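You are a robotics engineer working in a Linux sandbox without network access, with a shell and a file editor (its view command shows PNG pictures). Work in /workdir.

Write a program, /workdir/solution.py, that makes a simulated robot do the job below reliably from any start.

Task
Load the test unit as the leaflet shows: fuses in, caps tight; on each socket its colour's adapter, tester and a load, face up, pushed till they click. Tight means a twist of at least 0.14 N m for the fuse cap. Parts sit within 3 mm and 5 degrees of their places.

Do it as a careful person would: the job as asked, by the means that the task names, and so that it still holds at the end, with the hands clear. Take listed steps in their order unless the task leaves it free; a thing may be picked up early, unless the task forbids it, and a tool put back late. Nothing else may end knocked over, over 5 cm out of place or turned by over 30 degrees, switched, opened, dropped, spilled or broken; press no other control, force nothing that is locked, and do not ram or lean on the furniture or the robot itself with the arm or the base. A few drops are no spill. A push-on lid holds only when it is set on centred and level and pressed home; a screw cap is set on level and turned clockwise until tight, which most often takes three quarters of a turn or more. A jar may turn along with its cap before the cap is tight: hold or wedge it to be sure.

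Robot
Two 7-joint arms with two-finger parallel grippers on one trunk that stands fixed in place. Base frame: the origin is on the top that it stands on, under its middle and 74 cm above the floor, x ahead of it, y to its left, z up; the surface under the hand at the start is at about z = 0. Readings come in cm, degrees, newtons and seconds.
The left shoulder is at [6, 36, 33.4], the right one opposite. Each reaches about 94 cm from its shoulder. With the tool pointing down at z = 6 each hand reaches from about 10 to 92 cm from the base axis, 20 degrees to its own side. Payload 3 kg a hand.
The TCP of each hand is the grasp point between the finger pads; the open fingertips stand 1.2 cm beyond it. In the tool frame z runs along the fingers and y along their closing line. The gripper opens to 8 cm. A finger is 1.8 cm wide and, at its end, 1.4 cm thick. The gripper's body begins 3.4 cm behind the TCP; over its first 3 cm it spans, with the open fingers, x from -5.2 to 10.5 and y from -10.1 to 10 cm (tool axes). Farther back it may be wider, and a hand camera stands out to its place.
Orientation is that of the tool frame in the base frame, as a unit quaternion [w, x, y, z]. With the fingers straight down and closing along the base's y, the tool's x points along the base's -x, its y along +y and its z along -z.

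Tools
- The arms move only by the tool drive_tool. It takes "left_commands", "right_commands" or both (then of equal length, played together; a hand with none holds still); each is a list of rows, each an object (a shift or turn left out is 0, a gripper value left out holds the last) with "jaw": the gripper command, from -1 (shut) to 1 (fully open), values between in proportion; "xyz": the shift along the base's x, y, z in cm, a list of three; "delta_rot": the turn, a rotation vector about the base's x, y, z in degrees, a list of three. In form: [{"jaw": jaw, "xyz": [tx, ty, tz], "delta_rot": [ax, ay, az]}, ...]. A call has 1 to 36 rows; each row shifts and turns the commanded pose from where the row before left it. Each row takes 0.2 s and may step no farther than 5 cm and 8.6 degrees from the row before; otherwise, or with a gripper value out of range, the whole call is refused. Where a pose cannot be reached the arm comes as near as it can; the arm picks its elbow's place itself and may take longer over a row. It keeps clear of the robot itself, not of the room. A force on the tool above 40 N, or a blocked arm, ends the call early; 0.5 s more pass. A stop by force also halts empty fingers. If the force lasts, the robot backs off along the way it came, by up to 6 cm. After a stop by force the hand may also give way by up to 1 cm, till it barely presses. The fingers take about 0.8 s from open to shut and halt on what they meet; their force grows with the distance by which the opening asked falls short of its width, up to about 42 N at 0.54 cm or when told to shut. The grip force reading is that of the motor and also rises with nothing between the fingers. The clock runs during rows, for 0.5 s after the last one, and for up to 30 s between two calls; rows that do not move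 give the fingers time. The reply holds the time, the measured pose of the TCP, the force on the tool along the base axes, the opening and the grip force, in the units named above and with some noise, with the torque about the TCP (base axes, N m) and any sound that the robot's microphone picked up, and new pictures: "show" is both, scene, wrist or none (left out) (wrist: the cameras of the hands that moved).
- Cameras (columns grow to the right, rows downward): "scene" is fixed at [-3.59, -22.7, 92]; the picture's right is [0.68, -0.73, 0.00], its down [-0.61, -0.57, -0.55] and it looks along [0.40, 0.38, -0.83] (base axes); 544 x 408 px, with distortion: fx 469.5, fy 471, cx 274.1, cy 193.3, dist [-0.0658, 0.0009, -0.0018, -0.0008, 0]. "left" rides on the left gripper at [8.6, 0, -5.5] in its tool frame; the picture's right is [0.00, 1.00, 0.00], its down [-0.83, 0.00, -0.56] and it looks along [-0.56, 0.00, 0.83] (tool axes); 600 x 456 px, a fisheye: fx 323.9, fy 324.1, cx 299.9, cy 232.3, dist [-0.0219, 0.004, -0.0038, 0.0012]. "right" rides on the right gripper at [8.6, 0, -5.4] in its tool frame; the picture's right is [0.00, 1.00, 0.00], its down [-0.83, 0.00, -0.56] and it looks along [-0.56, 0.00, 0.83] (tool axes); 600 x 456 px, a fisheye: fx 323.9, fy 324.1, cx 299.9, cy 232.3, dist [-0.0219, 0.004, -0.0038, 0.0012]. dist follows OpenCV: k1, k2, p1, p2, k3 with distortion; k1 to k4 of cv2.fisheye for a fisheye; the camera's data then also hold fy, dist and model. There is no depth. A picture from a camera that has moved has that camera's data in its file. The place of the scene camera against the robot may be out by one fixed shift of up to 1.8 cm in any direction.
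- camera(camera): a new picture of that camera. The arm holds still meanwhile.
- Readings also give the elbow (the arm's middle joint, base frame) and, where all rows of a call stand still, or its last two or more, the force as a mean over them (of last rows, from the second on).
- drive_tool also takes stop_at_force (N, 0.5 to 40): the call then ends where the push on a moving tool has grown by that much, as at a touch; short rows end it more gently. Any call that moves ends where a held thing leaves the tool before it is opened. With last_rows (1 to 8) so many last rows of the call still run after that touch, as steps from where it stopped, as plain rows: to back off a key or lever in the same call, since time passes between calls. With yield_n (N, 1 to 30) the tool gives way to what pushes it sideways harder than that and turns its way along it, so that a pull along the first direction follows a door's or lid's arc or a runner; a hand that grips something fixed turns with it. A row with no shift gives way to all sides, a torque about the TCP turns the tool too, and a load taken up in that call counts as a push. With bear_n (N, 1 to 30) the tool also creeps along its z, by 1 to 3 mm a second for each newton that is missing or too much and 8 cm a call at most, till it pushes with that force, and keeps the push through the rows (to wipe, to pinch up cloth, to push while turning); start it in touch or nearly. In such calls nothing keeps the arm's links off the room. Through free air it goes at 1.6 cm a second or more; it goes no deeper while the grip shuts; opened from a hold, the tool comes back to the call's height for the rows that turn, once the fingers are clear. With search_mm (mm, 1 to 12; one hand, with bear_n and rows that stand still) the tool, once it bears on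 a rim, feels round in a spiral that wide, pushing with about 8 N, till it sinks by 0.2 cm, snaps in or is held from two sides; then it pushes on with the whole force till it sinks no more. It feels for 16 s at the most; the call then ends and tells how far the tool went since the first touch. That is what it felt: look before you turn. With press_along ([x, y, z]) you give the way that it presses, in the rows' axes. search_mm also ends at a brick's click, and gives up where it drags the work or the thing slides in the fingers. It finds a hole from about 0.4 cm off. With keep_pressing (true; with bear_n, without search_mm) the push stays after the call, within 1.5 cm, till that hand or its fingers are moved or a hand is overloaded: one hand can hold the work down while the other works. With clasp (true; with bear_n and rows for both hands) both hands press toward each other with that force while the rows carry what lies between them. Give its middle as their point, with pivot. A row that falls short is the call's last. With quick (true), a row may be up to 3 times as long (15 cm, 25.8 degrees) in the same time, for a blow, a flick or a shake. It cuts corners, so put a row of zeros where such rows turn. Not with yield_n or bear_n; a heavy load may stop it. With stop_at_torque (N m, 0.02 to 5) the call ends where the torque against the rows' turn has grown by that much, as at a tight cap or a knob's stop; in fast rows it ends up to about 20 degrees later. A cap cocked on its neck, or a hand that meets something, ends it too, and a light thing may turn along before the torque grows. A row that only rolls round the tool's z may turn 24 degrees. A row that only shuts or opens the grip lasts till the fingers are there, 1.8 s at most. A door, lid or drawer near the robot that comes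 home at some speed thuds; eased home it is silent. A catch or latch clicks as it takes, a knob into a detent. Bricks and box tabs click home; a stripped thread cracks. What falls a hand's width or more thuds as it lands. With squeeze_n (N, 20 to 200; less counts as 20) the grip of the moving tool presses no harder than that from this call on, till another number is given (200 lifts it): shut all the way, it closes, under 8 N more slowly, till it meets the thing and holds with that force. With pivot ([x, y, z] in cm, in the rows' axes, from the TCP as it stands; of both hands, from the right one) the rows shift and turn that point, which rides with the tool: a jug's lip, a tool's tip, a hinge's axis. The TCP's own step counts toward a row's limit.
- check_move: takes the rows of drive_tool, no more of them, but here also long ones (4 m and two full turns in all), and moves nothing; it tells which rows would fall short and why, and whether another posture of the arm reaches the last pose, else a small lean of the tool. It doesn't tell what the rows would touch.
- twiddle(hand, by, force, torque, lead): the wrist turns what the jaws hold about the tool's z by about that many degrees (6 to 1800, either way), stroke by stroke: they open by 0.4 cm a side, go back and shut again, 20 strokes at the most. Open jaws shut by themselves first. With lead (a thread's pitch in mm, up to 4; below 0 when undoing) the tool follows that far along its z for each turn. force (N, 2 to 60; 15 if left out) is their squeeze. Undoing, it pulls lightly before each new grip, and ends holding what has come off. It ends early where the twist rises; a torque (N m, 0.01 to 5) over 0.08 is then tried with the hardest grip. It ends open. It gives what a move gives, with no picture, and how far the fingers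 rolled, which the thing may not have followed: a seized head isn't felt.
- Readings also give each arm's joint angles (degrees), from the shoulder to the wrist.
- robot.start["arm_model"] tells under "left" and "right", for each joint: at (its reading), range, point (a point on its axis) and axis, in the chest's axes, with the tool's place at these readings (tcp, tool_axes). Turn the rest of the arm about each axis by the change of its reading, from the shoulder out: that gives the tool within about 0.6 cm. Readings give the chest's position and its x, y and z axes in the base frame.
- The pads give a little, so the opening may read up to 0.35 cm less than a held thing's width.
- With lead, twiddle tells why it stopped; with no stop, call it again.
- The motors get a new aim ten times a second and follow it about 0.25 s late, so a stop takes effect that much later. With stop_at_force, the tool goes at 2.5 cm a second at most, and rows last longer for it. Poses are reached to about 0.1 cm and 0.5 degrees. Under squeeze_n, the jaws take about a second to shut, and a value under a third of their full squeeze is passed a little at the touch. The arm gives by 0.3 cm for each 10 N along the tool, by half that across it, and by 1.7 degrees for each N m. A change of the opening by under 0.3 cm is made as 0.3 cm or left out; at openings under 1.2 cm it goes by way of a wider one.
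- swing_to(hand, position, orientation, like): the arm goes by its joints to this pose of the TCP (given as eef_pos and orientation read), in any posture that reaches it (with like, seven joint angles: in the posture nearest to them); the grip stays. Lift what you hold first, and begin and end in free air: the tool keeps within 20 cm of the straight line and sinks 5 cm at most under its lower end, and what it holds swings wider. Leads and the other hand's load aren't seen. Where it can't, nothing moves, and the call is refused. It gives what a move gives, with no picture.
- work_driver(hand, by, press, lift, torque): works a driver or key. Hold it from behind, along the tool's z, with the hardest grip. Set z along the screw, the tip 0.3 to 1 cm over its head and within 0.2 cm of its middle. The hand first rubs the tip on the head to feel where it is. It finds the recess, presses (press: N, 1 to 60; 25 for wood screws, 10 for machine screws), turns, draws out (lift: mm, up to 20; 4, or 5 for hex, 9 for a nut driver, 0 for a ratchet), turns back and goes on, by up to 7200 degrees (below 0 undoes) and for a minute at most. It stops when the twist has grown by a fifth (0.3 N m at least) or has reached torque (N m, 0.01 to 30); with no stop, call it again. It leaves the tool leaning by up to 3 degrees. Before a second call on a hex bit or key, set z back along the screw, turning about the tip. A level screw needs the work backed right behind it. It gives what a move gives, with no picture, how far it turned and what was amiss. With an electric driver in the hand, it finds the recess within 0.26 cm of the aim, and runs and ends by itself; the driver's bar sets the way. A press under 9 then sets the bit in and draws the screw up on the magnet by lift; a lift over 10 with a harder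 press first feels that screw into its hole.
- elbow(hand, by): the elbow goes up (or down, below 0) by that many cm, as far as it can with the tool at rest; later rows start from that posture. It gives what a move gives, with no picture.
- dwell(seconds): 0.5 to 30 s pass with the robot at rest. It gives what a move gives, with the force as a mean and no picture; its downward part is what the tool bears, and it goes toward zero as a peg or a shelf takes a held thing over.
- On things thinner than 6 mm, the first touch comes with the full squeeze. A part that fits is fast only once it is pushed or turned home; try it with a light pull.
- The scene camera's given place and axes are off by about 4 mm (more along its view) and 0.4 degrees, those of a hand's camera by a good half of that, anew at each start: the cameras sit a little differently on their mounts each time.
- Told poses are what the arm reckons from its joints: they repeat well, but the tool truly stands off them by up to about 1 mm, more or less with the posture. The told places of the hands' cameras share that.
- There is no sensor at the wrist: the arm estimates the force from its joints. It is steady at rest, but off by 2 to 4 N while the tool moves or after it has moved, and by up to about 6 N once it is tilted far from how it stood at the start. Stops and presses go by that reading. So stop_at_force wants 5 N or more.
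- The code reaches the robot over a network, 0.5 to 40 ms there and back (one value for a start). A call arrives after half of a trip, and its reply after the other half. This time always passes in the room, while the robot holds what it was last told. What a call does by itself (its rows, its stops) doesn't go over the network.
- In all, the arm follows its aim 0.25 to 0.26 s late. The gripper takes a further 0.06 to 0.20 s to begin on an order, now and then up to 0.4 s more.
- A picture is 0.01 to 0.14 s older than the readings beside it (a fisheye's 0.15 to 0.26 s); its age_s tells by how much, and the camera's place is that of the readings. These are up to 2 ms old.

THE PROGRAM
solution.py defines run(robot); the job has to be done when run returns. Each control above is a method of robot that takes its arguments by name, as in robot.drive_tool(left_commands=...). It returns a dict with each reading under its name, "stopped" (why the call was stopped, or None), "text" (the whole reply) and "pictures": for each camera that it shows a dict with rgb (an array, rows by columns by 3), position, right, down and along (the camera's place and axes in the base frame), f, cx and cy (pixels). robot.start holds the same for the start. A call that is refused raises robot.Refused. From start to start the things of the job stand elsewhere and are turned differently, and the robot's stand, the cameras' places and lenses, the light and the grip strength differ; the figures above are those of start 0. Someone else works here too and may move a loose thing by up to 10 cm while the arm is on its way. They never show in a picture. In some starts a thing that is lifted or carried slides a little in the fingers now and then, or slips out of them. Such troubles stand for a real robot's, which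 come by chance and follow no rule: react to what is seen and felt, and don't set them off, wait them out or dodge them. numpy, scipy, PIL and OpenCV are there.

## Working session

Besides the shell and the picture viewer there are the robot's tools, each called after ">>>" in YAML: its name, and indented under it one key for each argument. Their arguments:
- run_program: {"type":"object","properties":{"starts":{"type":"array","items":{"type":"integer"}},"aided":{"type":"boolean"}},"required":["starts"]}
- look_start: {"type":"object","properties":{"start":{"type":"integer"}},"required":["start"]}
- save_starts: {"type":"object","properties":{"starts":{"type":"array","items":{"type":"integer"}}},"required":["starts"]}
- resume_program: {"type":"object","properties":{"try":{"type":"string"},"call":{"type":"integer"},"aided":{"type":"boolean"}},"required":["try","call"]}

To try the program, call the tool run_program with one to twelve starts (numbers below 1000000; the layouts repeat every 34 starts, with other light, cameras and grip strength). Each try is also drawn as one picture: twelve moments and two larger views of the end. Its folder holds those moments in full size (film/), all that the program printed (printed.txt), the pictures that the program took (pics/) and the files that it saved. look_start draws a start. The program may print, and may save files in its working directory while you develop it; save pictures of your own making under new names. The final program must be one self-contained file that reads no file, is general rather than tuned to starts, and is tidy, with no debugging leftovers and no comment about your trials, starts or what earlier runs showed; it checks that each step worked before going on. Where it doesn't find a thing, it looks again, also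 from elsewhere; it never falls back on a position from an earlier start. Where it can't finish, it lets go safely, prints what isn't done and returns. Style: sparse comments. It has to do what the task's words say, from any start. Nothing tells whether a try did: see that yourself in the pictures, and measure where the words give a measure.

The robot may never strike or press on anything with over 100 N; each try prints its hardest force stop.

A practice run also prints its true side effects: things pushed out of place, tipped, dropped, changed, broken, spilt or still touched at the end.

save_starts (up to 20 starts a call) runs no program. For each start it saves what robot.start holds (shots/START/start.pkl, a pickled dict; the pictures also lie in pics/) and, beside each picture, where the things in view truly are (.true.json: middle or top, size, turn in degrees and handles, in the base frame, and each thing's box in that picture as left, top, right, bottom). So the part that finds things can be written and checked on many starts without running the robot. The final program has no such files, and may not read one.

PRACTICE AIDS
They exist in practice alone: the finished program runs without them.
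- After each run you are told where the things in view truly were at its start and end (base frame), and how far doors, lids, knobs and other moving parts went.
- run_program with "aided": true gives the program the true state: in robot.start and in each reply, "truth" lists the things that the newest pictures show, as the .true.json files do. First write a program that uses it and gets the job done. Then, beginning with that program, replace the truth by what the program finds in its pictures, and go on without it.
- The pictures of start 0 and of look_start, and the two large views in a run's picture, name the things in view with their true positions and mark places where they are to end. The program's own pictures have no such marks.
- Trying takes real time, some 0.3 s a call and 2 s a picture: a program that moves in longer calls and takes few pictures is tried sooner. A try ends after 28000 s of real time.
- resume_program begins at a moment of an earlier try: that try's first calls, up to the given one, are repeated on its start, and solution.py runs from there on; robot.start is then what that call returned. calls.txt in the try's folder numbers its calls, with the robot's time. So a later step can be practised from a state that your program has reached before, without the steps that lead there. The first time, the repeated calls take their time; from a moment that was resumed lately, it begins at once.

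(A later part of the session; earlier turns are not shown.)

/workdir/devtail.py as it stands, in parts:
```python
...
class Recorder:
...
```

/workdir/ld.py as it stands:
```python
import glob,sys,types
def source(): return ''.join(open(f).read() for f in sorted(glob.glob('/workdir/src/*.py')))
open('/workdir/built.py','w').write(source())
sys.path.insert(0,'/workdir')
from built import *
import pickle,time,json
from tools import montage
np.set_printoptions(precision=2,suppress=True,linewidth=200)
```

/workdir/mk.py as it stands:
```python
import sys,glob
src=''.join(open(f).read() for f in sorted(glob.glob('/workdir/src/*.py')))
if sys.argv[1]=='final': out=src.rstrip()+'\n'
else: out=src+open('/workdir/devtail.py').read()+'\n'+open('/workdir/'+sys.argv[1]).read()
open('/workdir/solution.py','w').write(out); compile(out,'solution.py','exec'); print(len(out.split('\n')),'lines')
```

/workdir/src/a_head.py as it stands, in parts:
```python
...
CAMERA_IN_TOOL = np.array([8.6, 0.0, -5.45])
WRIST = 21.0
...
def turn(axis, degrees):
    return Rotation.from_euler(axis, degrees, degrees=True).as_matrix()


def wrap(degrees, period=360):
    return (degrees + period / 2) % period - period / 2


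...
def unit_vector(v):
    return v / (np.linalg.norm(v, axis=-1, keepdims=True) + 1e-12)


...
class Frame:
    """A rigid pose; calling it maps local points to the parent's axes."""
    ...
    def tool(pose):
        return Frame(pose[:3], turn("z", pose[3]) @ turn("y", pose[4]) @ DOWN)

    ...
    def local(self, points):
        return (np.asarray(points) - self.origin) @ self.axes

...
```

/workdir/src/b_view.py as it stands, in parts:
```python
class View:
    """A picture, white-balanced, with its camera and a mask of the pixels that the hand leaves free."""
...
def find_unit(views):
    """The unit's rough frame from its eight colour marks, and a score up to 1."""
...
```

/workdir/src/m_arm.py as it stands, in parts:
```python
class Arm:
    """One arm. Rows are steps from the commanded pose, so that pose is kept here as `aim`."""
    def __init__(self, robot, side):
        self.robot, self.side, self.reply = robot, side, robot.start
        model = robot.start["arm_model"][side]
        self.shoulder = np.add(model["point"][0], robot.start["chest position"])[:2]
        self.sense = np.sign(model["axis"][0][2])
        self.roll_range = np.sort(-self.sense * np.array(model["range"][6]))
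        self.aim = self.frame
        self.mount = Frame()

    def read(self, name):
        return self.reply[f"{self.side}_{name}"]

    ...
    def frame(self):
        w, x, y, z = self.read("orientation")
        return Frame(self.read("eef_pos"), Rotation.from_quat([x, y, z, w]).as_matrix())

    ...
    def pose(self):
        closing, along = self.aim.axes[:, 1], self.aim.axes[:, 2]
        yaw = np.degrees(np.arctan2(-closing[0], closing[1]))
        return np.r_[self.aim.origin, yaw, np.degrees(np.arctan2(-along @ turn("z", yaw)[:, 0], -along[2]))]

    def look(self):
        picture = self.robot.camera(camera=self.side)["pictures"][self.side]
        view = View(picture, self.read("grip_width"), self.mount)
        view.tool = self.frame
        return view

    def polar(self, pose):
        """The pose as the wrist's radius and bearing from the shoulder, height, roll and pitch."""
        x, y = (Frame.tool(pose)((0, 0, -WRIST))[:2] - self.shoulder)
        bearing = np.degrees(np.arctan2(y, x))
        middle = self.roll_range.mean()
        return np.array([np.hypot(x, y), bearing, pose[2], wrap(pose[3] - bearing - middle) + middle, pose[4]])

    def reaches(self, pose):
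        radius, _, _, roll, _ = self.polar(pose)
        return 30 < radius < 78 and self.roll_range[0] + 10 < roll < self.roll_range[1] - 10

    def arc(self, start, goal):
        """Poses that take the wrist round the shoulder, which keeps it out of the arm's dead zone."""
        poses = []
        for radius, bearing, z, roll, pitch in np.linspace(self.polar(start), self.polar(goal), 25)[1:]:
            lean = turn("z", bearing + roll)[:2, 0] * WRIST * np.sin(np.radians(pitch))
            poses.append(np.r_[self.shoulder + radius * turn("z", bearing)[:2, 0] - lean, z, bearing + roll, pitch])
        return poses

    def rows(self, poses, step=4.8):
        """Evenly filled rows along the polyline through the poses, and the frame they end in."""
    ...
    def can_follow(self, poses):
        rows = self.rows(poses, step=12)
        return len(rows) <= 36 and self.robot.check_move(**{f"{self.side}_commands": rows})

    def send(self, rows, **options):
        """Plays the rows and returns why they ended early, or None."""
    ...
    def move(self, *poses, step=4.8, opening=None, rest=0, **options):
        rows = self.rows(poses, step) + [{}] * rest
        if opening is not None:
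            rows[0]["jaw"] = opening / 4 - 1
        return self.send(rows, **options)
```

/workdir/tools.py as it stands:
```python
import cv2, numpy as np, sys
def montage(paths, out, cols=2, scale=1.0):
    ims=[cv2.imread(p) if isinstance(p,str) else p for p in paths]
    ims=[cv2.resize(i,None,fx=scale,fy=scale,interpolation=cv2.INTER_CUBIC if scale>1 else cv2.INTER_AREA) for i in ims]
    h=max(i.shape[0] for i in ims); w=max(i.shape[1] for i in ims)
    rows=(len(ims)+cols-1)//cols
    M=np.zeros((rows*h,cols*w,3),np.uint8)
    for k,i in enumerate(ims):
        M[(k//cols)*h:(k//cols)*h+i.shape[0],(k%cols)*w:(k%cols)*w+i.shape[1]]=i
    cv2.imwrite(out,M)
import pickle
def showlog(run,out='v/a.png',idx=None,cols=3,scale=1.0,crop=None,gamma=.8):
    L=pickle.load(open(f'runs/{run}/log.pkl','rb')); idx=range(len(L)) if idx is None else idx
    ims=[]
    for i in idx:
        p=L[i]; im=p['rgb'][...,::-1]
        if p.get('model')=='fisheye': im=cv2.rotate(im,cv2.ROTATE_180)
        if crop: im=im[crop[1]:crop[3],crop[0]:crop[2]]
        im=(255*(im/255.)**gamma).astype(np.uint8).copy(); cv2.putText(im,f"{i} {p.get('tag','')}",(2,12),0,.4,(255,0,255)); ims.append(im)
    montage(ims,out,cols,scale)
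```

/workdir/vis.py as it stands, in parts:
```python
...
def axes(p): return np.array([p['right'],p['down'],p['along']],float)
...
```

>>> run_program:
  starts: [8,24]
  aided: true

```text
start 8: the program ran to its end; ended at 29 s after 58 calls; force stops 0; side effects: none; picture: runs/024_start8/film.png
truly, at the start (base frame, cm): cartridge fuse middle [12.1, 19.1, 1.9], turned -105.0 degrees; cartridge fuse middle [43.3, 54.9, 1.9], turned 12.0 degrees; cartridge fuse middle [22.1, 17.6, 1.9], turned 42.0 degrees; cartridge fuse middle [37.8, 20.5, 1.9], turned 72.0 degrees; power adapter middle [38.0, 40.3, 1.6], turned -83.0 degrees; usb tester middle [23.7, -11.5, 0.8], turned -113.0 degrees; load resistor middle [25.4, -2.9, 1.0], turned -70.0 degrees; fuse cap middle [12.6, 4.0, 1.4], turned 103.0 degrees; power adapter middle [28.6, 40.0, 1.6], turned -94.0 degrees; usb tester middle [18.6, 11.9, 0.8], turned -63.0 degrees; load resistor middle [35.1, -11.9, 1.0], turned -92.0 degrees; fuse cap middle [17.1, 39.1, 1.4], turned -176.0 degrees; power adapter middle [38.4, 47.0, 1.6], turned -87.0 degrees; usb tester middle [45.0, -3.0, 0.8], turned -70.0 degrees; load resistor middle [33.5, 8.8, 1.0], turned -53.0 degrees; fuse cap middle [38.5, 26.0, 1.4], turned -47.0 degrees
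truly, at the end (base frame, cm): cartridge fuse middle [12.1, 19.1, 1.9], turned -105.0 degrees; cartridge fuse middle [43.3, 54.9, 1.9], turned 12.0 degrees; cartridge fuse middle [22.1, 17.6, 1.9], turned 42.0 degrees; cartridge fuse middle [37.8, 20.5, 1.9], turned 72.0 degrees; power adapter middle [38.0, 40.3, 1.6], turned -83.0 degrees; usb tester middle [23.7, -11.5, 0.8], turned -113.0 degrees; load resistor middle [25.4, -2.9, 1.0], turned -70.0 degrees; fuse cap middle [12.6, 4.0, 1.4], turned 103.0 degrees; power adapter middle [28.6, 40.0, 1.6], turned -94.0 degrees; usb tester middle [18.6, 11.9, 0.8], turned -63.0 degrees; load resistor middle [35.1, -11.9, 1.0], turned -92.0 degrees; fuse cap middle [17.1, 39.1, 1.4], turned -176.0 degrees; power adapter middle [38.4, 47.0, 1.6], turned -87.0 degrees; usb tester middle [45.0, -3.0, 0.8], turned -70.0 degrees; load resistor middle [33.5, 8.8, 1.0], turned -53.0 degrees; fuse cap middle [38.5, 26.0, 1.4], turned -47.0 degrees
tre': [18.6, 11.9, 0.8], 'size': [2.4, 1.6, 6.6], 'yaw': -63.0, 'tilt': 90, 'foot_top_z': [0.0, 1.6]}, {'name': 'load resistor', 'centre': [35.1, -11.9, 1.0], 'size': [2.8, 2.0, 5.2], 'yaw': -92.0, 'tilt': 90, 'foot_top_z': [0.0, 2.0]}, {'name': 'fuse cap', 'centre': [17.1, 39.1, 1.4], 'size': [2.8, 2.8, 2.8], 'yaw': -176.0, 'tilt': 0, 'foot_top_z': [0.0, 2.8]}, {'name': 'power adapter', 'centre': [38.4, 47.0, 1.6], 'size': [4.4, 2.8, 6.6], 'yaw': -87.0, 'tilt': 90, 'foot_top_z': [0.2, 3.0]}, {'name': 'usb tester', 'centre': [45.0, -3.0, 0.8], 'size': [2.4, 1.6, 6.6], 'yaw': -70.0, 'tilt': 90, 'foot_top_z': [0.0, 1.6]}, {'name': 'load resistor', 'centre': [33.5, 8.8, 1.0], 'size': [2.8, 2.0, 5.2], 'yaw': -53.0, 'tilt': 90, 'foot_top_z': [0.0, 2.0]}, {'name': 'fuse cap', 'centre': [38.5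, 26.0, 1.4], 'size': [2.8, 2.8, 2.8], 'yaw': -47.0, 'tilt': 0, 'foot_top_z': [0.0, 2.8]}], 'pictures': {}}
0 14 55 up rw 31.2 every row is in reach
0 14 55 axis rw 31.2 every row is in reach
0 17 45 up rw 31.8 every row is in reach
0 17 45 axis rw 31.8 every row is in reach
0 17 55 up rw 34.2 every row is in reach
0 17 55 axis rw 34.2 every row is in reach
0 21 35 up rw 33.0 every row is in reach
0 21 35 axis rw 33.0 every row is in reach
0 21 45 up rw 35.8 every row is in reach
0 21 45 axis rw 35.8 every row is in reach
0 21 55 up rw 38.2 every row is in reach
0 21 55 axis rw 38.2 every row is in reach
-35.0 14 55 up rw 31.2 every row is in reach
-35.0 14 55 axis rw 31.2 every row is in reach
-35.0 17 45 up rw 31.8 every row is in reach
-35.0 17 45 axis rw 31.8 every row is in reach
-35.0 17 55 up rw 34.2 every row is in reach
-35.0 17 55 axis rw 34.2 every row is in reach
-35.0 21 35 up rw 33.0 every row is in reach
-35.0 21 35 axis rw 33.0 every row is in reach
-35.0 21 45 up rw 35.8 every row is in reach
-35.0 21 45 axis rw 35.8 every row is in reach
-35.0 21 55 up rw 38.2 every row is in reach
-35.0 21 55 axis rw 38.2 every row is in reach
65.0 14 55 up rw 31.2 every row is in reach
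65.0 14 55 axis rw 31.2 every row is in reach
65.0 17 45 up rw 31.8 every row is in reach
65.0 17 45 axis rw 31.8 every row is in reach
65.0 17 55 up rw 34.2 every row is in reach
65.0 17 55 axis rw 34.2 every row is in reach
65.0 21 35 up rw 33.0 every row is in reach
65.0 21 35 axis rw 33.0 every row is in reach
65.0 21 45 up rw 35.8 every row is in reach
65.0 21 45 axis rw 35.8 every row is in reach
65.0 21 55 up rw 38.2 every row is in reach
65.0 21 55 axis rw 38.2 every row is in reach

start 24: the program ran to its end; ended at 28 s after 58 calls; force stops 0; side effects: none; picture: runs/024_start24/film.png
truly, at the start (base frame, cm): cartridge fuse middle [15.3, -29.8, 1.9], turned -143.0 degrees; cartridge fuse middle [37.1, -12.9, 1.9], turned -56.0 degrees; cartridge fuse middle [54.3, 8.7, 1.9], turned 167.0 degrees; power adapter middle [37.3, -0.9, 1.6], turned -89.0 degrees; usb tester middle [23.6, -45.4, 0.8], turned -111.0 degrees; load resistor middle [33.4, -30.5, 1.0], turned -68.0 degrees; fuse cap middle [28.1, -22.3, 1.4], turned 153.0 degrees; power adapter middle [28.6, 0.0, 1.6], turned -94.0 degrees; usb tester middle [23.2, -33.6, 0.8], turned -79.0 degrees; load resistor middle [36.9, -48.8, 1.0], turned -85.0 degrees; fuse cap middle [16.6, -9.8, 1.4], turned -137.0 degrees; power adapter middle [38.2, 6.9, 1.6], turned -91.0 degrees; usb tester middle [34.7, -42.5, 0.8], turned -94.0 degrees; load resistor middle [47.4, -42.1, 1.0], turned -70.0 degrees; fuse cap middle [42.6, -20.6, 1.4], turned 17.0 degrees; power adapter middle [29.0, 7.2, 1.6], turned -93.0 degrees
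truly, at the end (base frame, cm): cartridge fuse middle [15.3, -29.8, 1.9], turned -143.0 degrees; cartridge fuse middle [37.1, -12.9, 1.9], turned -56.0 degrees; cartridge fuse middle [54.3, 8.7, 1.9], turned 167.0 degrees; power adapter middle [37.3, -0.9, 1.6], turned -89.0 degrees; usb tester middle [23.6, -45.4, 0.8], turned -111.0 degrees; load resistor middle [33.4, -30.5, 1.0], turned -68.0 degrees; fuse cap middle [28.1, -22.3, 1.4], turned 153.0 degrees; power adapter middle [28.6, 0.0, 1.6], turned -94.0 degrees; usb tester middle [23.2, -33.6, 0.8], turned -79.0 degrees; load resistor middle [36.9, -48.8, 1.0], turned -85.0 degrees; fuse cap middle [16.6, -9.8, 1.4], turned -137.0 degrees; power adapter middle [38.2, 6.9, 1.6], turned -91.0 degrees; usb tester middle [34.7, -42.5, 0.8], turned -94.0 degrees; load resistor middle [47.4, -42.1, 1.0], turned -70.0 degrees; fuse cap middle [42.6, -20.6, 1.4], turned 17.0 degrees; power adapter middle [29.0, 7.2, 1.6], turned -93.0 degrees
': [23.2, -33.6, 0.8], 'size': [2.4, 1.6, 6.6], 'yaw': -79.0, 'tilt': 90, 'foot_top_z': [0.0, 1.6]}, {'name': 'load resistor', 'centre': [36.9, -48.8, 1.0], 'size': [2.8, 2.0, 5.2], 'yaw': -85.0, 'tilt': 90, 'foot_top_z': [0.0, 2.0]}, {'name': 'fuse cap', 'centre': [16.6, -9.8, 1.4], 'size': [2.8, 2.8, 2.8], 'yaw': -137.0, 'tilt': 0, 'foot_top_z': [0.0, 2.8]}, {'name': 'power adapter', 'centre': [38.2, 6.9, 1.6], 'size': [4.4, 2.8, 6.6], 'yaw': -91.0, 'tilt': 90, 'foot_top_z': [0.2, 3.0]}, {'name': 'usb tester', 'centre': [34.7, -42.5, 0.8], 'size': [2.4, 1.6, 6.6], 'yaw': -94.0, 'tilt': 90, 'foot_top_z': [0.0, 1.6]}, {'name': 'load resistor', 'centre': [47.4, -42.1, 1.0], 'size': [2.8, 2.0, 5.2], 'yaw': -70.0, 'tilt': 90, 'foot_top_z': [0.0, 2.0]}, {'name': 'fuse cap', 'centre':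 [42.6, -20.6, 1.4], 'size': [2.8, 2.8, 2.8], 'yaw': 17.0, 'tilt': 0, 'foot_top_z': [0.0, 2.8]}], 'pictures': {}}
0 14 55 up rw 31.2 every row is in reach
0 14 55 axis rw 31.2 every row is in reach
0 17 45 up rw 31.8 every row is in reach
0 17 45 axis rw 31.8 every row is in reach
0 17 55 up rw 34.2 every row is in reach
0 17 55 axis rw 34.2 every row is in reach
0 21 35 up rw 33.0 every row is in reach
0 21 35 axis rw 33.0 every row is in reach
0 21 45 up rw 35.8 every row is in reach
0 21 45 axis rw 35.8 every row is in reach
0 21 55 up rw 38.2 every row is in reach
0 21 55 axis rw 38.2 every row is in reach
35.0 14 55 up rw 31.2 every row is in reach
35.0 14 55 axis rw 31.2 every row is in reach
35.0 17 45 up rw 31.8 every row is in reach
35.0 17 45 axis rw 31.8 every row is in reach
35.0 17 55 up rw 34.2 every row is in reach
35.0 17 55 axis rw 34.2 every row is in reach
35.0 21 35 up rw 33.0 every row is in reach
35.0 21 35 axis rw 33.0 every row is in reach
35.0 21 45 up rw 35.8 every row is in reach
35.0 21 45 axis rw 35.8 every row is in reach
35.0 21 55 up rw 38.2 every row is in reach
35.0 21 55 axis rw 38.2 every row is in reach
-65.0 14 55 up rw 31.2 every row is in reach
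-65.0 14 55 axis rw 31.2 every row is in reach
-65.0 17 45 up rw 31.8 every row is in reach
-65.0 17 45 axis rw 31.8 every row is in reach
-65.0 17 55 up rw 34.2 every row is in reach
-65.0 17 55 axis rw 34.2 every row is in reach
-65.0 21 35 up rw 33.0 every row is in reach
-65.0 21 35 axis rw 33.0 every row is in reach
-65.0 21 45 up rw 35.8 every row is in reach
-65.0 21 45 axis rw 35.8 every row is in reach
-65.0 21 55 up rw 38.2 every row is in reach
-65.0 21 55 axis rw 38.2 every row is in reach
```

```bash
cd /workdir; ls -la --time-style=full-iso runs/024_start8 runs/024_start24 | head -40; head -14 runs/024_start8/printed.txt | cut -c1-260;  head -14 runs/024_start24/printed.txt | cut -c1-260; cat >> ld.py <<'EOF'
def rec(run):
    f=open(glob.glob(f'/workdir/runs/{run}*/rec.pkl')[0] if '_' not in run else f'/workdir/runs/{run}/rec.pkl','rb'); out=[]
    while True:
        try: n,k,d=pickle.load(f)
        except EOFError: return out
        for p in (d.get('pictures') or {}).values(): p['rgb']=cv2.imdecode(p['rgb'],1)
        out.append((n,k,d))
def pics(R): return [p for n,k,d in R if n=='camera' for p in d['pictures'].values()]
def show(v,rot=True):
    im=np.uint8(np.clip(v.rgb*(.6+.4*v.free[...,None]),0,255))[...,::-1]
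    return cv2.rotate(im,cv2.ROTATE_180) if rot else im.copy()
EOF
python3 -c "
from ld import *
R=rec('024_start8'); P=pics(R)
print([p['age_s'] for p in P]); print(np.abs(P[-1]['rgb'].astype(float)-P[-2]['rgb']).mean(), P[-1]['position'],P[-2]['position'])
montage([show(View(p)) for p in P[:9]],'v/a.png',3)
print([d for n,k,d in R if n=='check_move'][0].keys())
"
```

```text
runs/024_start24:
total 6376
drwxr-xr-x  4 agent agent    4096 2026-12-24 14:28:07.625248767 +0000 .
drwxr-xr-x 25 agent agent    4096 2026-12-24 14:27:19.117250945 +0000 ..
-rw-r--r--  1 agent agent    1163 1970-01-01 00:00:00.000000000 +0000 calls.txt
drwxr-xr-x  2 agent agent    4096 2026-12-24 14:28:07.617248767 +0000 film
-rw-r--r--  1 agent agent 1124344 1970-01-01 00:00:00.000000000 +0000 film.png
drwxr-xr-x  2 agent agent    4096 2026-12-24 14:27:54.380773705 +0000 pics
-rw-r--r--  1 agent agent    5306 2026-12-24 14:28:01.334409614 +0000 printed.txt
-rw-r--r--  1 agent agent 5349525 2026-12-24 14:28:01.334409614 +0000 rec.pkl
-rw-r--r--  1 agent agent   16991 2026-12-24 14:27:19.124832882 +0000 solution.py

runs/024_start8:
total 6468
drwxr-xr-x  4 agent agent    4096 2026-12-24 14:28:08.877248710 +0000 .
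drwxr-xr-x 25 agent agent    4096 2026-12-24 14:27:19.117250945 +0000 ..
-rw-r--r--  1 agent agent    1167 1970-01-01 00:00:00.000000000 +0000 calls.txt
drwxr-xr-x  2 agent agent    4096 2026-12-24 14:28:08.873248711 +0000 film
-rw-r--r--  1 agent agent 1137861 1970-01-01 00:00:00.000000000 +0000 film.png
drwxr-xr-x  2 agent agent    4096 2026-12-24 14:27:56.031395098 +0000 pics
-rw-r--r--  1 agent agent    5263 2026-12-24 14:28:02.549058009 +0000 printed.txt
-rw-r--r--  1 agent agent 5432953 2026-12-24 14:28:02.549058009 +0000 rec.pkl
-rw-r--r--  1 agent agent   16991 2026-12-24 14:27:18.976187455 +0000 solution.py
0.7653813 [46.4 20.4  0. ] left
right [35.43, -56.66, 38.02] [5.7, -43.9, -33.6, 144.4, -23.0, 75.4, -13.9] 6.2
left [33.17, 46.83, 35.08] [6.4, -53.9, -23.8, 157.2, -19.7, 75.0, -2.9] 7.1
(-5, -30, 32, 30, 20) [46.78 -6.49 23.94 30.   20.  ] True None [46.73, -6.58, 23.88] [39.2, 16.4, 2.2, 110.6, 21.1, 61.4, 59.7] 10.4
(-22, -28, 32, 15, 24) [29.85 -6.14 23.52 15.   24.  ] True None [29.81, -6.16, 23.54] [43.9, 1.6, 9.7, 131.4, 25.9, 58.9, 52.9] 12.0
(-22, -9, 32, 0, 24) [30.04 11.4  23.52  0.   24.  ] True None [30.04, 11.43, 23.55] [35.9, -16.4, 2.5, 149.9, 16.7, 66.6, 28.9] 13.6
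(-5, -14, 27, 65, 12) [44.48 13.   19.88 65.   12.  ] True None [44.48, 12.96, 19.87] [25.7, -4.4, 2.6, 146.2, 19.6, 39.2, 78.1] 16.0
(-5, -6, 32, 0, 20) [47.62 14.4  23.94  0.   20.  ] True None [47.66, 14.44, 23.9] [23.8, 3.6, 0.6, 126.1, 8.7, 68.9, 19.8] 18.5
(-5, 14, 27, -65, 12) [ 44.48  27.8   19.88 -65.    12.  ] True None [44.46, 27.79, 19.84] [23.3, -9.9, -8.3, 150.4, -14.7, 48.0, -39.2] 20.9
(-22, 9, 32, 0, 24) [30.04 29.4  23.52  0.   24.  ] True None [30.04, 29.35, 23.56] [16.0, -31.7, -4.2, 162.1, 3.1, 72.9, 11.3] 23.3
(-22, 28, 32, -15, 24) [ 29.85  46.94  23.52 -15.    24.  ] True None [29.91, 46.9, 23.54] [2.7, -32.6, -19.6, 161.5, -22.0, 73.4, -16.2] 24.9
(-5, 30, 32, -30, 20) [ 46.78  47.29  23.94 -30.    20.  ] True None [46.85, 47.19, 23.89] [9.9, -5.7, -20.1, 137.6, -16.5, 64.4, -30.5] 26.6
[11.0, -16.4, -12.8, 166.6, -7.3, 29.5, 5.1]
{'stopped': None, 'text': 'every row is in reach', 'every row is in reach': '', 'truth': [{'name': 'cartridge fuse', 'centre': [12.1, 19.1, 1.9], 'size': [1.0, 1.0, 3.8], 'yaw': -105.0, 'tilt': 0, 'foot_top_z': [0.0, 3.8]}, {'name': 'cartridge fuse', 'centre':
0.75739455 [ 45.2 -20.    0. ] right
left [35.43, 56.75, 38.04] [-11.9, -38.1, -19.7, 145.0, -12.4, 71.7, -23.8] 5.0
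right [47.96, -36.02, 35.0] [1.5, -23.2, -1.4, 140.2, -0.6, 62.8, 0.5] 6.1
(-5, -30, 32, 30, 20) [ 45.58 -46.89  23.94  30.    20.  ] True None [45.58, -46.93, 23.95] [-1.4, -7.6, -8.9, 139.9, -15.3, 64.1, -31.4] 7.9
(-22, -28, 32, 15, 24) [ 28.65 -46.54  23.52  15.    24.  ] True None [28.68, -46.58, 23.52] [-7.3, -34.5, -9.4, 164.1, -17.7, 72.3, -20.4] 9.5
(-22, -9, 32, 0, 24) [ 28.84 -29.    23.52   0.    24.  ] True None [28.85, -28.98, 23.52] [7.6, -33.8, 6.0, 163.5, 8.1, 74.1, 7.8] 11.1
(-5, -14, 27, 65, 12) [ 43.28 -27.4   19.88  65.    12.  ] True None [43.3, -27.4, 19.88] [13.0, -11.6, 3.0, 152.3, -11.2, 47.8, -41.0] 13.5
(-5, -6, 32, 0, 20) [ 46.42 -26.    23.94   0.    20.  ] True None [46.39, -25.98, 23.94] [8.6, -4.1, 3.7, 135.4, 4.4, 68.4, 9.8] 15.9
(-5, 14, 27, -65, 12) [ 43.28 -12.6   19.88 -65.    12.  ] True None [43.27, -12.58, 19.89] [14.6, -6.0, 15.1, 147.8, 21.5, 39.0, 77.7] 18.3
(-22, 9, 32, 0, 24) [ 28.84 -11.    23.52   0.    24.  ] True None [28.79, -11.03, 23.53] [25.3, -18.1, 14.7, 150.9, 20.8, 67.6, 27.1] 20.7
(-22, 28, 32, -15, 24) [ 28.65   6.54  23.52 -15.    24.  ] True None [28.63, 6.55, 23.55] [30.8, 1.2, 24.2, 132.0, 26.2, 58.6, 53.6] 22.3
(-5, 30, 32, -30, 20) [ 45.58   6.89  23.94 -30.    20.  ] True None [45.64, 6.86, 23.94] [26.1, 16.0, 17.2, 112.3, 16.8, 59.8, 63.5] 23.9
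[3.5, -16.3, -4.1, 166.8, -2.2, 29.6, 1.3]
{'stopped': None, 'text': 'every row is in reach', 'every row is in reach': '', 'truth': [{'name': 'cartridge fuse', 'centre': [17.0, 5.4, 1.9], 'size': [1.0, 1.0, 3.8], 'yaw': -105.0, 'tilt': 0, 'foot_top_z': [0.0, 3.8]}, {'name': 'cartridge fuse', 'centre': 
[0.227, 0.254, 0.224, 0.248, 0.24, 0.255, 0.25, 0.253, 0.24, 0.243]
14.502132066276802 [41.33 50.31 31.83] [41.34 50.31 31.83]
dict_keys(['stopped', 'text', 'every row is in reach', 'truth', 'pictures'])
```

View /workdir/v/a.png

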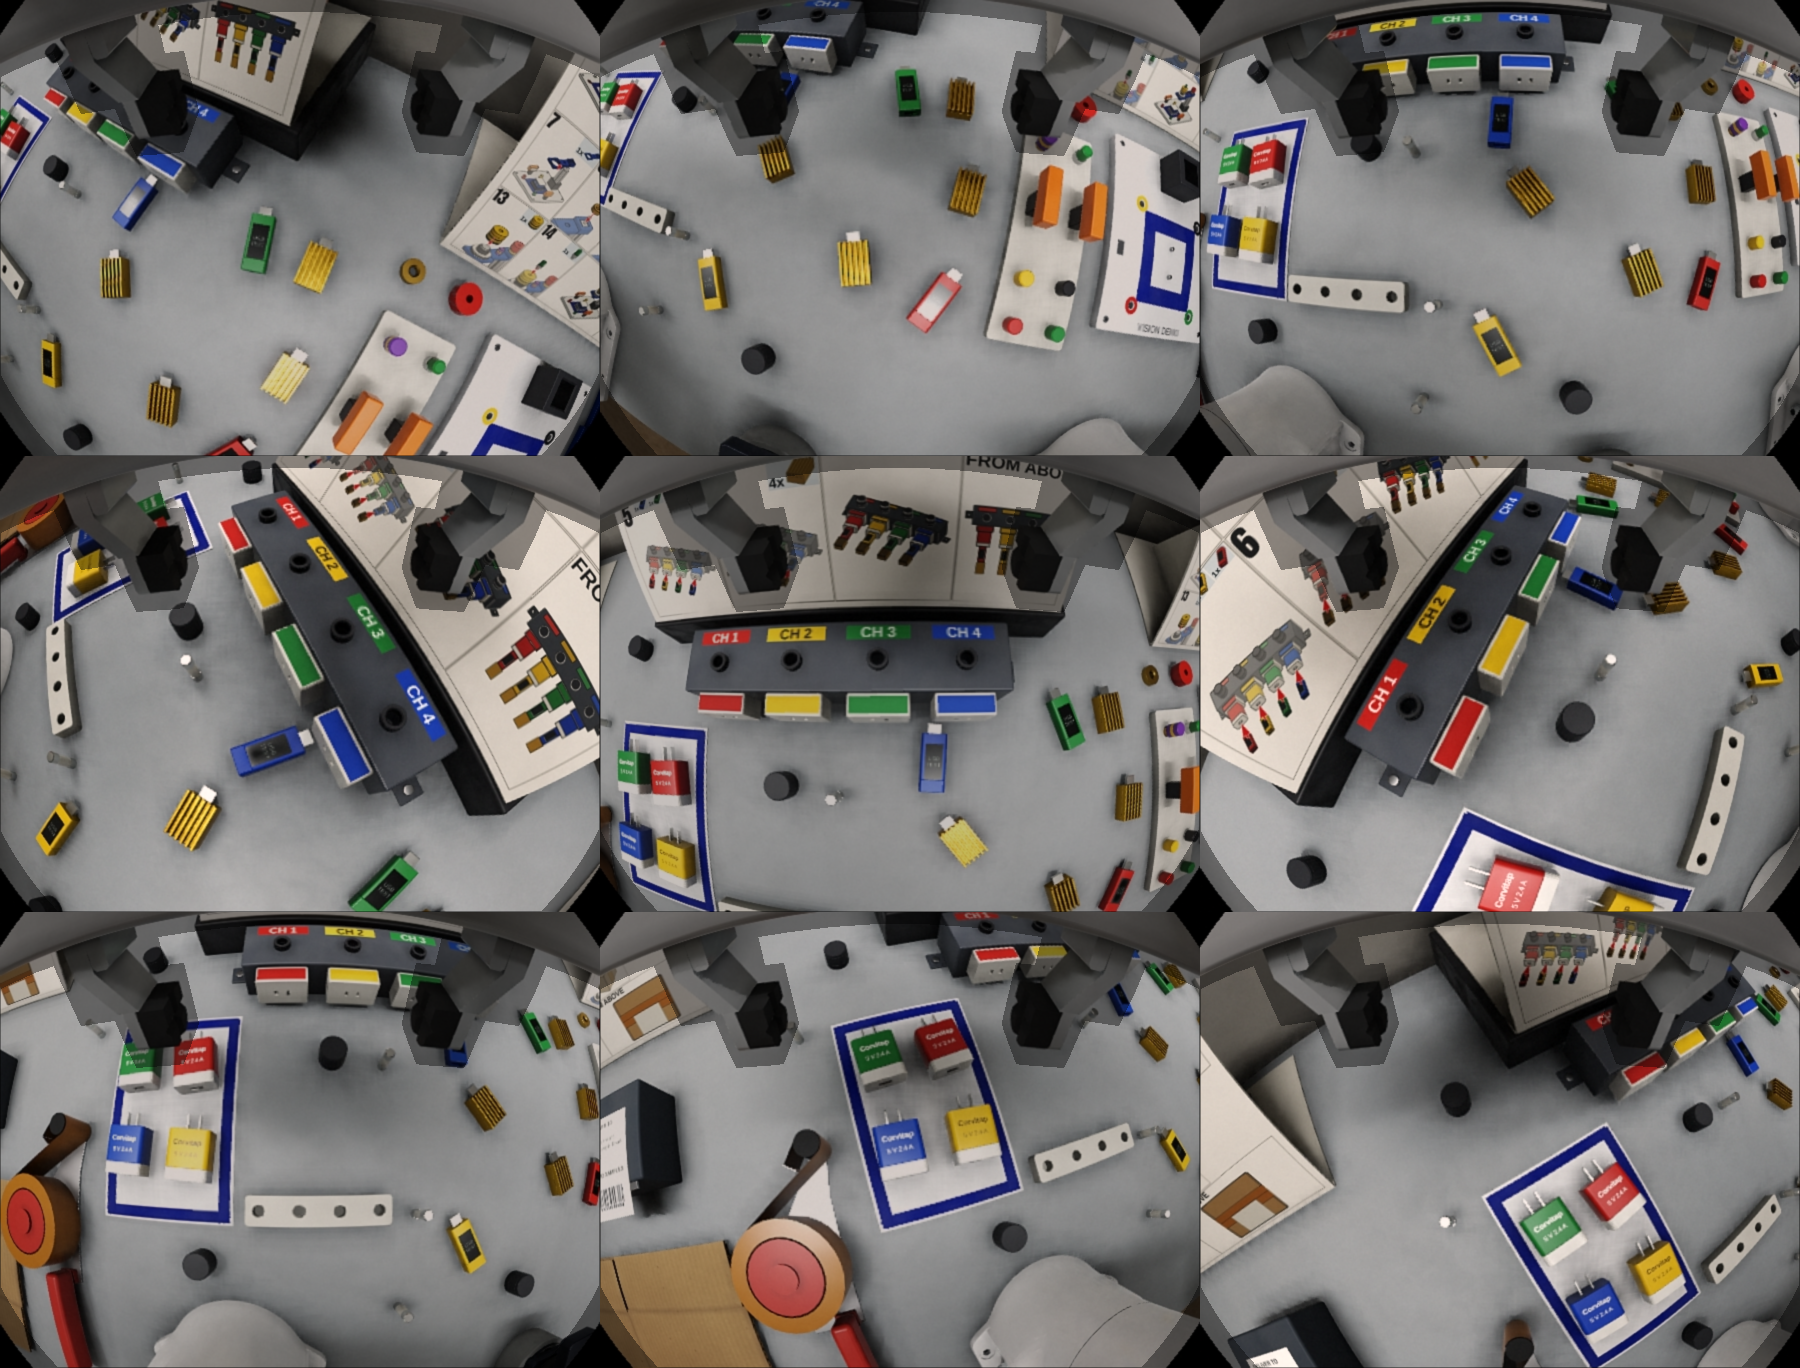

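```bash
cd /workdir && python3 - <<'EOF'
s=open('src/m_arm.py').read()
s=s.replace('''        radius, _, _, roll, _ = self.polar(pose)
        return 30 < radius < 78 and self.roll_range[0] + 10 < roll < self.roll_range[1] - 10
''','''        tool = Frame.tool(pose)
        span = np.r_[self.shoulder, self.height] - tool((0, 0, -WRIST))
        span -= 8.8 * unit_vector(span - tool.axes[:, 2] * (span @ tool.axes[:, 2]))
        roll = self.polar(pose)[3]
        return 21.3 < np.linalg.norm(span) < 70 and self.roll_range[0] + 10 < roll < self.roll_range[1] - 10
''')
s=s.replace('''        self.shoulder = np.add(model["point"][0], robot.start["chest position"])[:2]
''','''        *self.shoulder, self.height = np.add(model["point"][0], robot.start["chest position"])
''')
s=s.replace('''        return len(rows) <= 36 and self.robot.check_move(**{f"{self.side}_commands": rows})
''','''        reply = self.robot.check_move(**{f"{self.side}_commands": rows[:36]})
        return "every row is in reach" in reply["text"]
''')
s=s.replace("*self.shoulder, self.height = np.add(model[\"point\"][0], robot.start[\"chest position\"])","x, y, self.height = np.add(model[\"point\"][0], robot.start[\"chest position\"])\n        self.shoulder = np.array([x, y])")
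open('src/m_arm.py','w').write(s)
EOF
cat > e2.py <<'EOF'
SURVEY = [(-5, -30, 32, 30, 20), (-22, -28, 32, 15, 24), (-22, -9, 32, 0, 24), (-5, -14, 27, 65, 12), (-5, -6, 32, 0, 20),
          (-5, 14, 27, -65, 12), (-22, 9, 32, 0, 24), (-22, 28, 32, -15, 24), (-5, 30, 32, -30, 20)]
def eye(unit,x,y,z,yaw,pitch):
    yaw+=unit.yaw
    return np.r_[unit((x,y,z))-Frame.tool((0,0,0,yaw,pitch))(CAMERA_IN_TOOL),yaw,pitch]
def run(robot):
    robot=Recorder(robot)
    sc,unit=find_unit([View(p) for p in robot.start['pictures'].values()])
    arms=sorted((Arm(robot,s) for s in ('left','right')),key=lambda a:np.linalg.norm(a.shoulder-unit.origin[:2]))
    arm,idle=arms
    out=np.sign(idle.shoulder[1])
    for a in (idle,arm):
        r,b,z,roll,p=a.polar(a.pose)
        way=[np.r_[a.shoulder+min(r,42)*turn('z',b)[:2,0],35,0,0]]
        if a is idle: way+=a.arc(way[0],np.r_[a.shoulder+36*turn('z',35*out)[:2,0],38,0,0])
        a.move(*way)
    for v in SURVEY:
        arm.move(*arm.arc(arm.pose,eye(unit,*v)),rest=1); arm.look()
    uy=round(unit.origin[1]/10)*10
    G={'cartridge fuse':(3.4,2.6,20,0),'fuse cap':(2.4,4.4,42,0),'power adapter':(2.1,5.8,200,1.6),'usb tester':(1.4,4,200,1.4),'load resistor':(1.5,4.2,200,1.0)}
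    def T(i): return robot.last['truth'][i]
    def st(i): t=T(i); return '%s yaw %s tilt %s'%(t['centre'],t['yaw'],t['tilt'])
    def rel(i):
        t=T(i); return 'rel %s tilt %s w %.2f'%(arm.frame.local(t['centre']),t['tilt'],arm.read('grip_width'))
    tr=robot.last['truth']; todo=[]
    for name,(z,w,sq,back) in G.items():
        c=[]
        for i,t in enumerate(tr):
            if t['name']!=name: continue
            yaw=t['yaw']+90 if back else 0
            if arm.reaches(np.r_[t['centre'][:2],13,yaw,0]) and t['centre'][0]<40 and t['centre'][0]>15:
                c.append((min(np.linalg.norm(np.subtract(u['centre'],t['centre'])[:2]) for u in tr if u is not t),i))
        todo+=[i for d,i in sorted(c)[::-1][:2 if name in('cartridge fuse',) else 1]]
    for i in todo:
        name=T(i)['name']; z,w,sq,back=G[name]
        for k in range(3):
            t=T(i); yaw=wrap(t['yaw']+90) if back else 0
            g=np.r_[np.array(t['centre'][:2])-turn('z',yaw)[:2,0]*back,z,yaw,0]; up=lambda g,z:np.r_[g[:2],z,g[3:]]
            if not arm.reaches(up(g,13)): break
            arm.move(up(arm.pose,max(13,arm.pose[2])),*arm.arc(up(arm.pose,max(13,arm.pose[2])),up(g,13)),opening=w,rest=1)
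            if T(i)['centre']!=t['centre']: print('MOVED at 13',name,t['centre'],st(i)); continue
            arm.look()
            arm.move(up(g,6.3),rest=1)
            arm.look()
            if T(i)['centre']!=t['centre']: print('MOVED at 6',name,t['centre'],st(i)); continue
            s=arm.move(g,stop_at_force=8)
            if T(i)['centre']!=t['centre']: print('MOVED at grasp',name,t['centre'],st(i),s); continue
            break
        else: continue
        if not arm.reaches(up(g,13)): continue
        arm.send([{'jaw':-1}],squeeze_n=sq); arm.look(); line=[name,st(i),rel(i)]; r0=arm.frame.local(T(i)['centre'])
        over=np.r_[46,uy+3.75,13,0,0]
        lost=False
        for way in (lambda:[up(g,13)],lambda:arm.arc(arm.pose,over),lambda:arm.arc(arm.pose,up(g,13)),lambda:[up(g,z+1)]):
            s=arm.move(*way(),rest=1); line.append(rel(i)); 
            if np.linalg.norm(arm.frame.local(T(i)['centre'])-r0)>.17 or s: line.append('<<SLID %s at %s'%(s,arm.frame.origin)); arm.look()
            elif len(line)==5: arm.look()
            if np.linalg.norm(arm.frame.local(T(i)['centre'])-r0)>2.5: lost=True; break
        if not lost: arm.move(g,stop_at_force=7)
        arm.send([{'jaw':w/4-1}]); arm.move(up(arm.pose,14),rest=1); line.append(st(i))
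        if lost: arm.look()
        print(' | '.join(line) if any('SLID' in l for l in line) else ' | '.join([line[0],line[1],line[2],line[-1]]))
EOF
python3 mk.py e2.py
```

```text
402 lines
```

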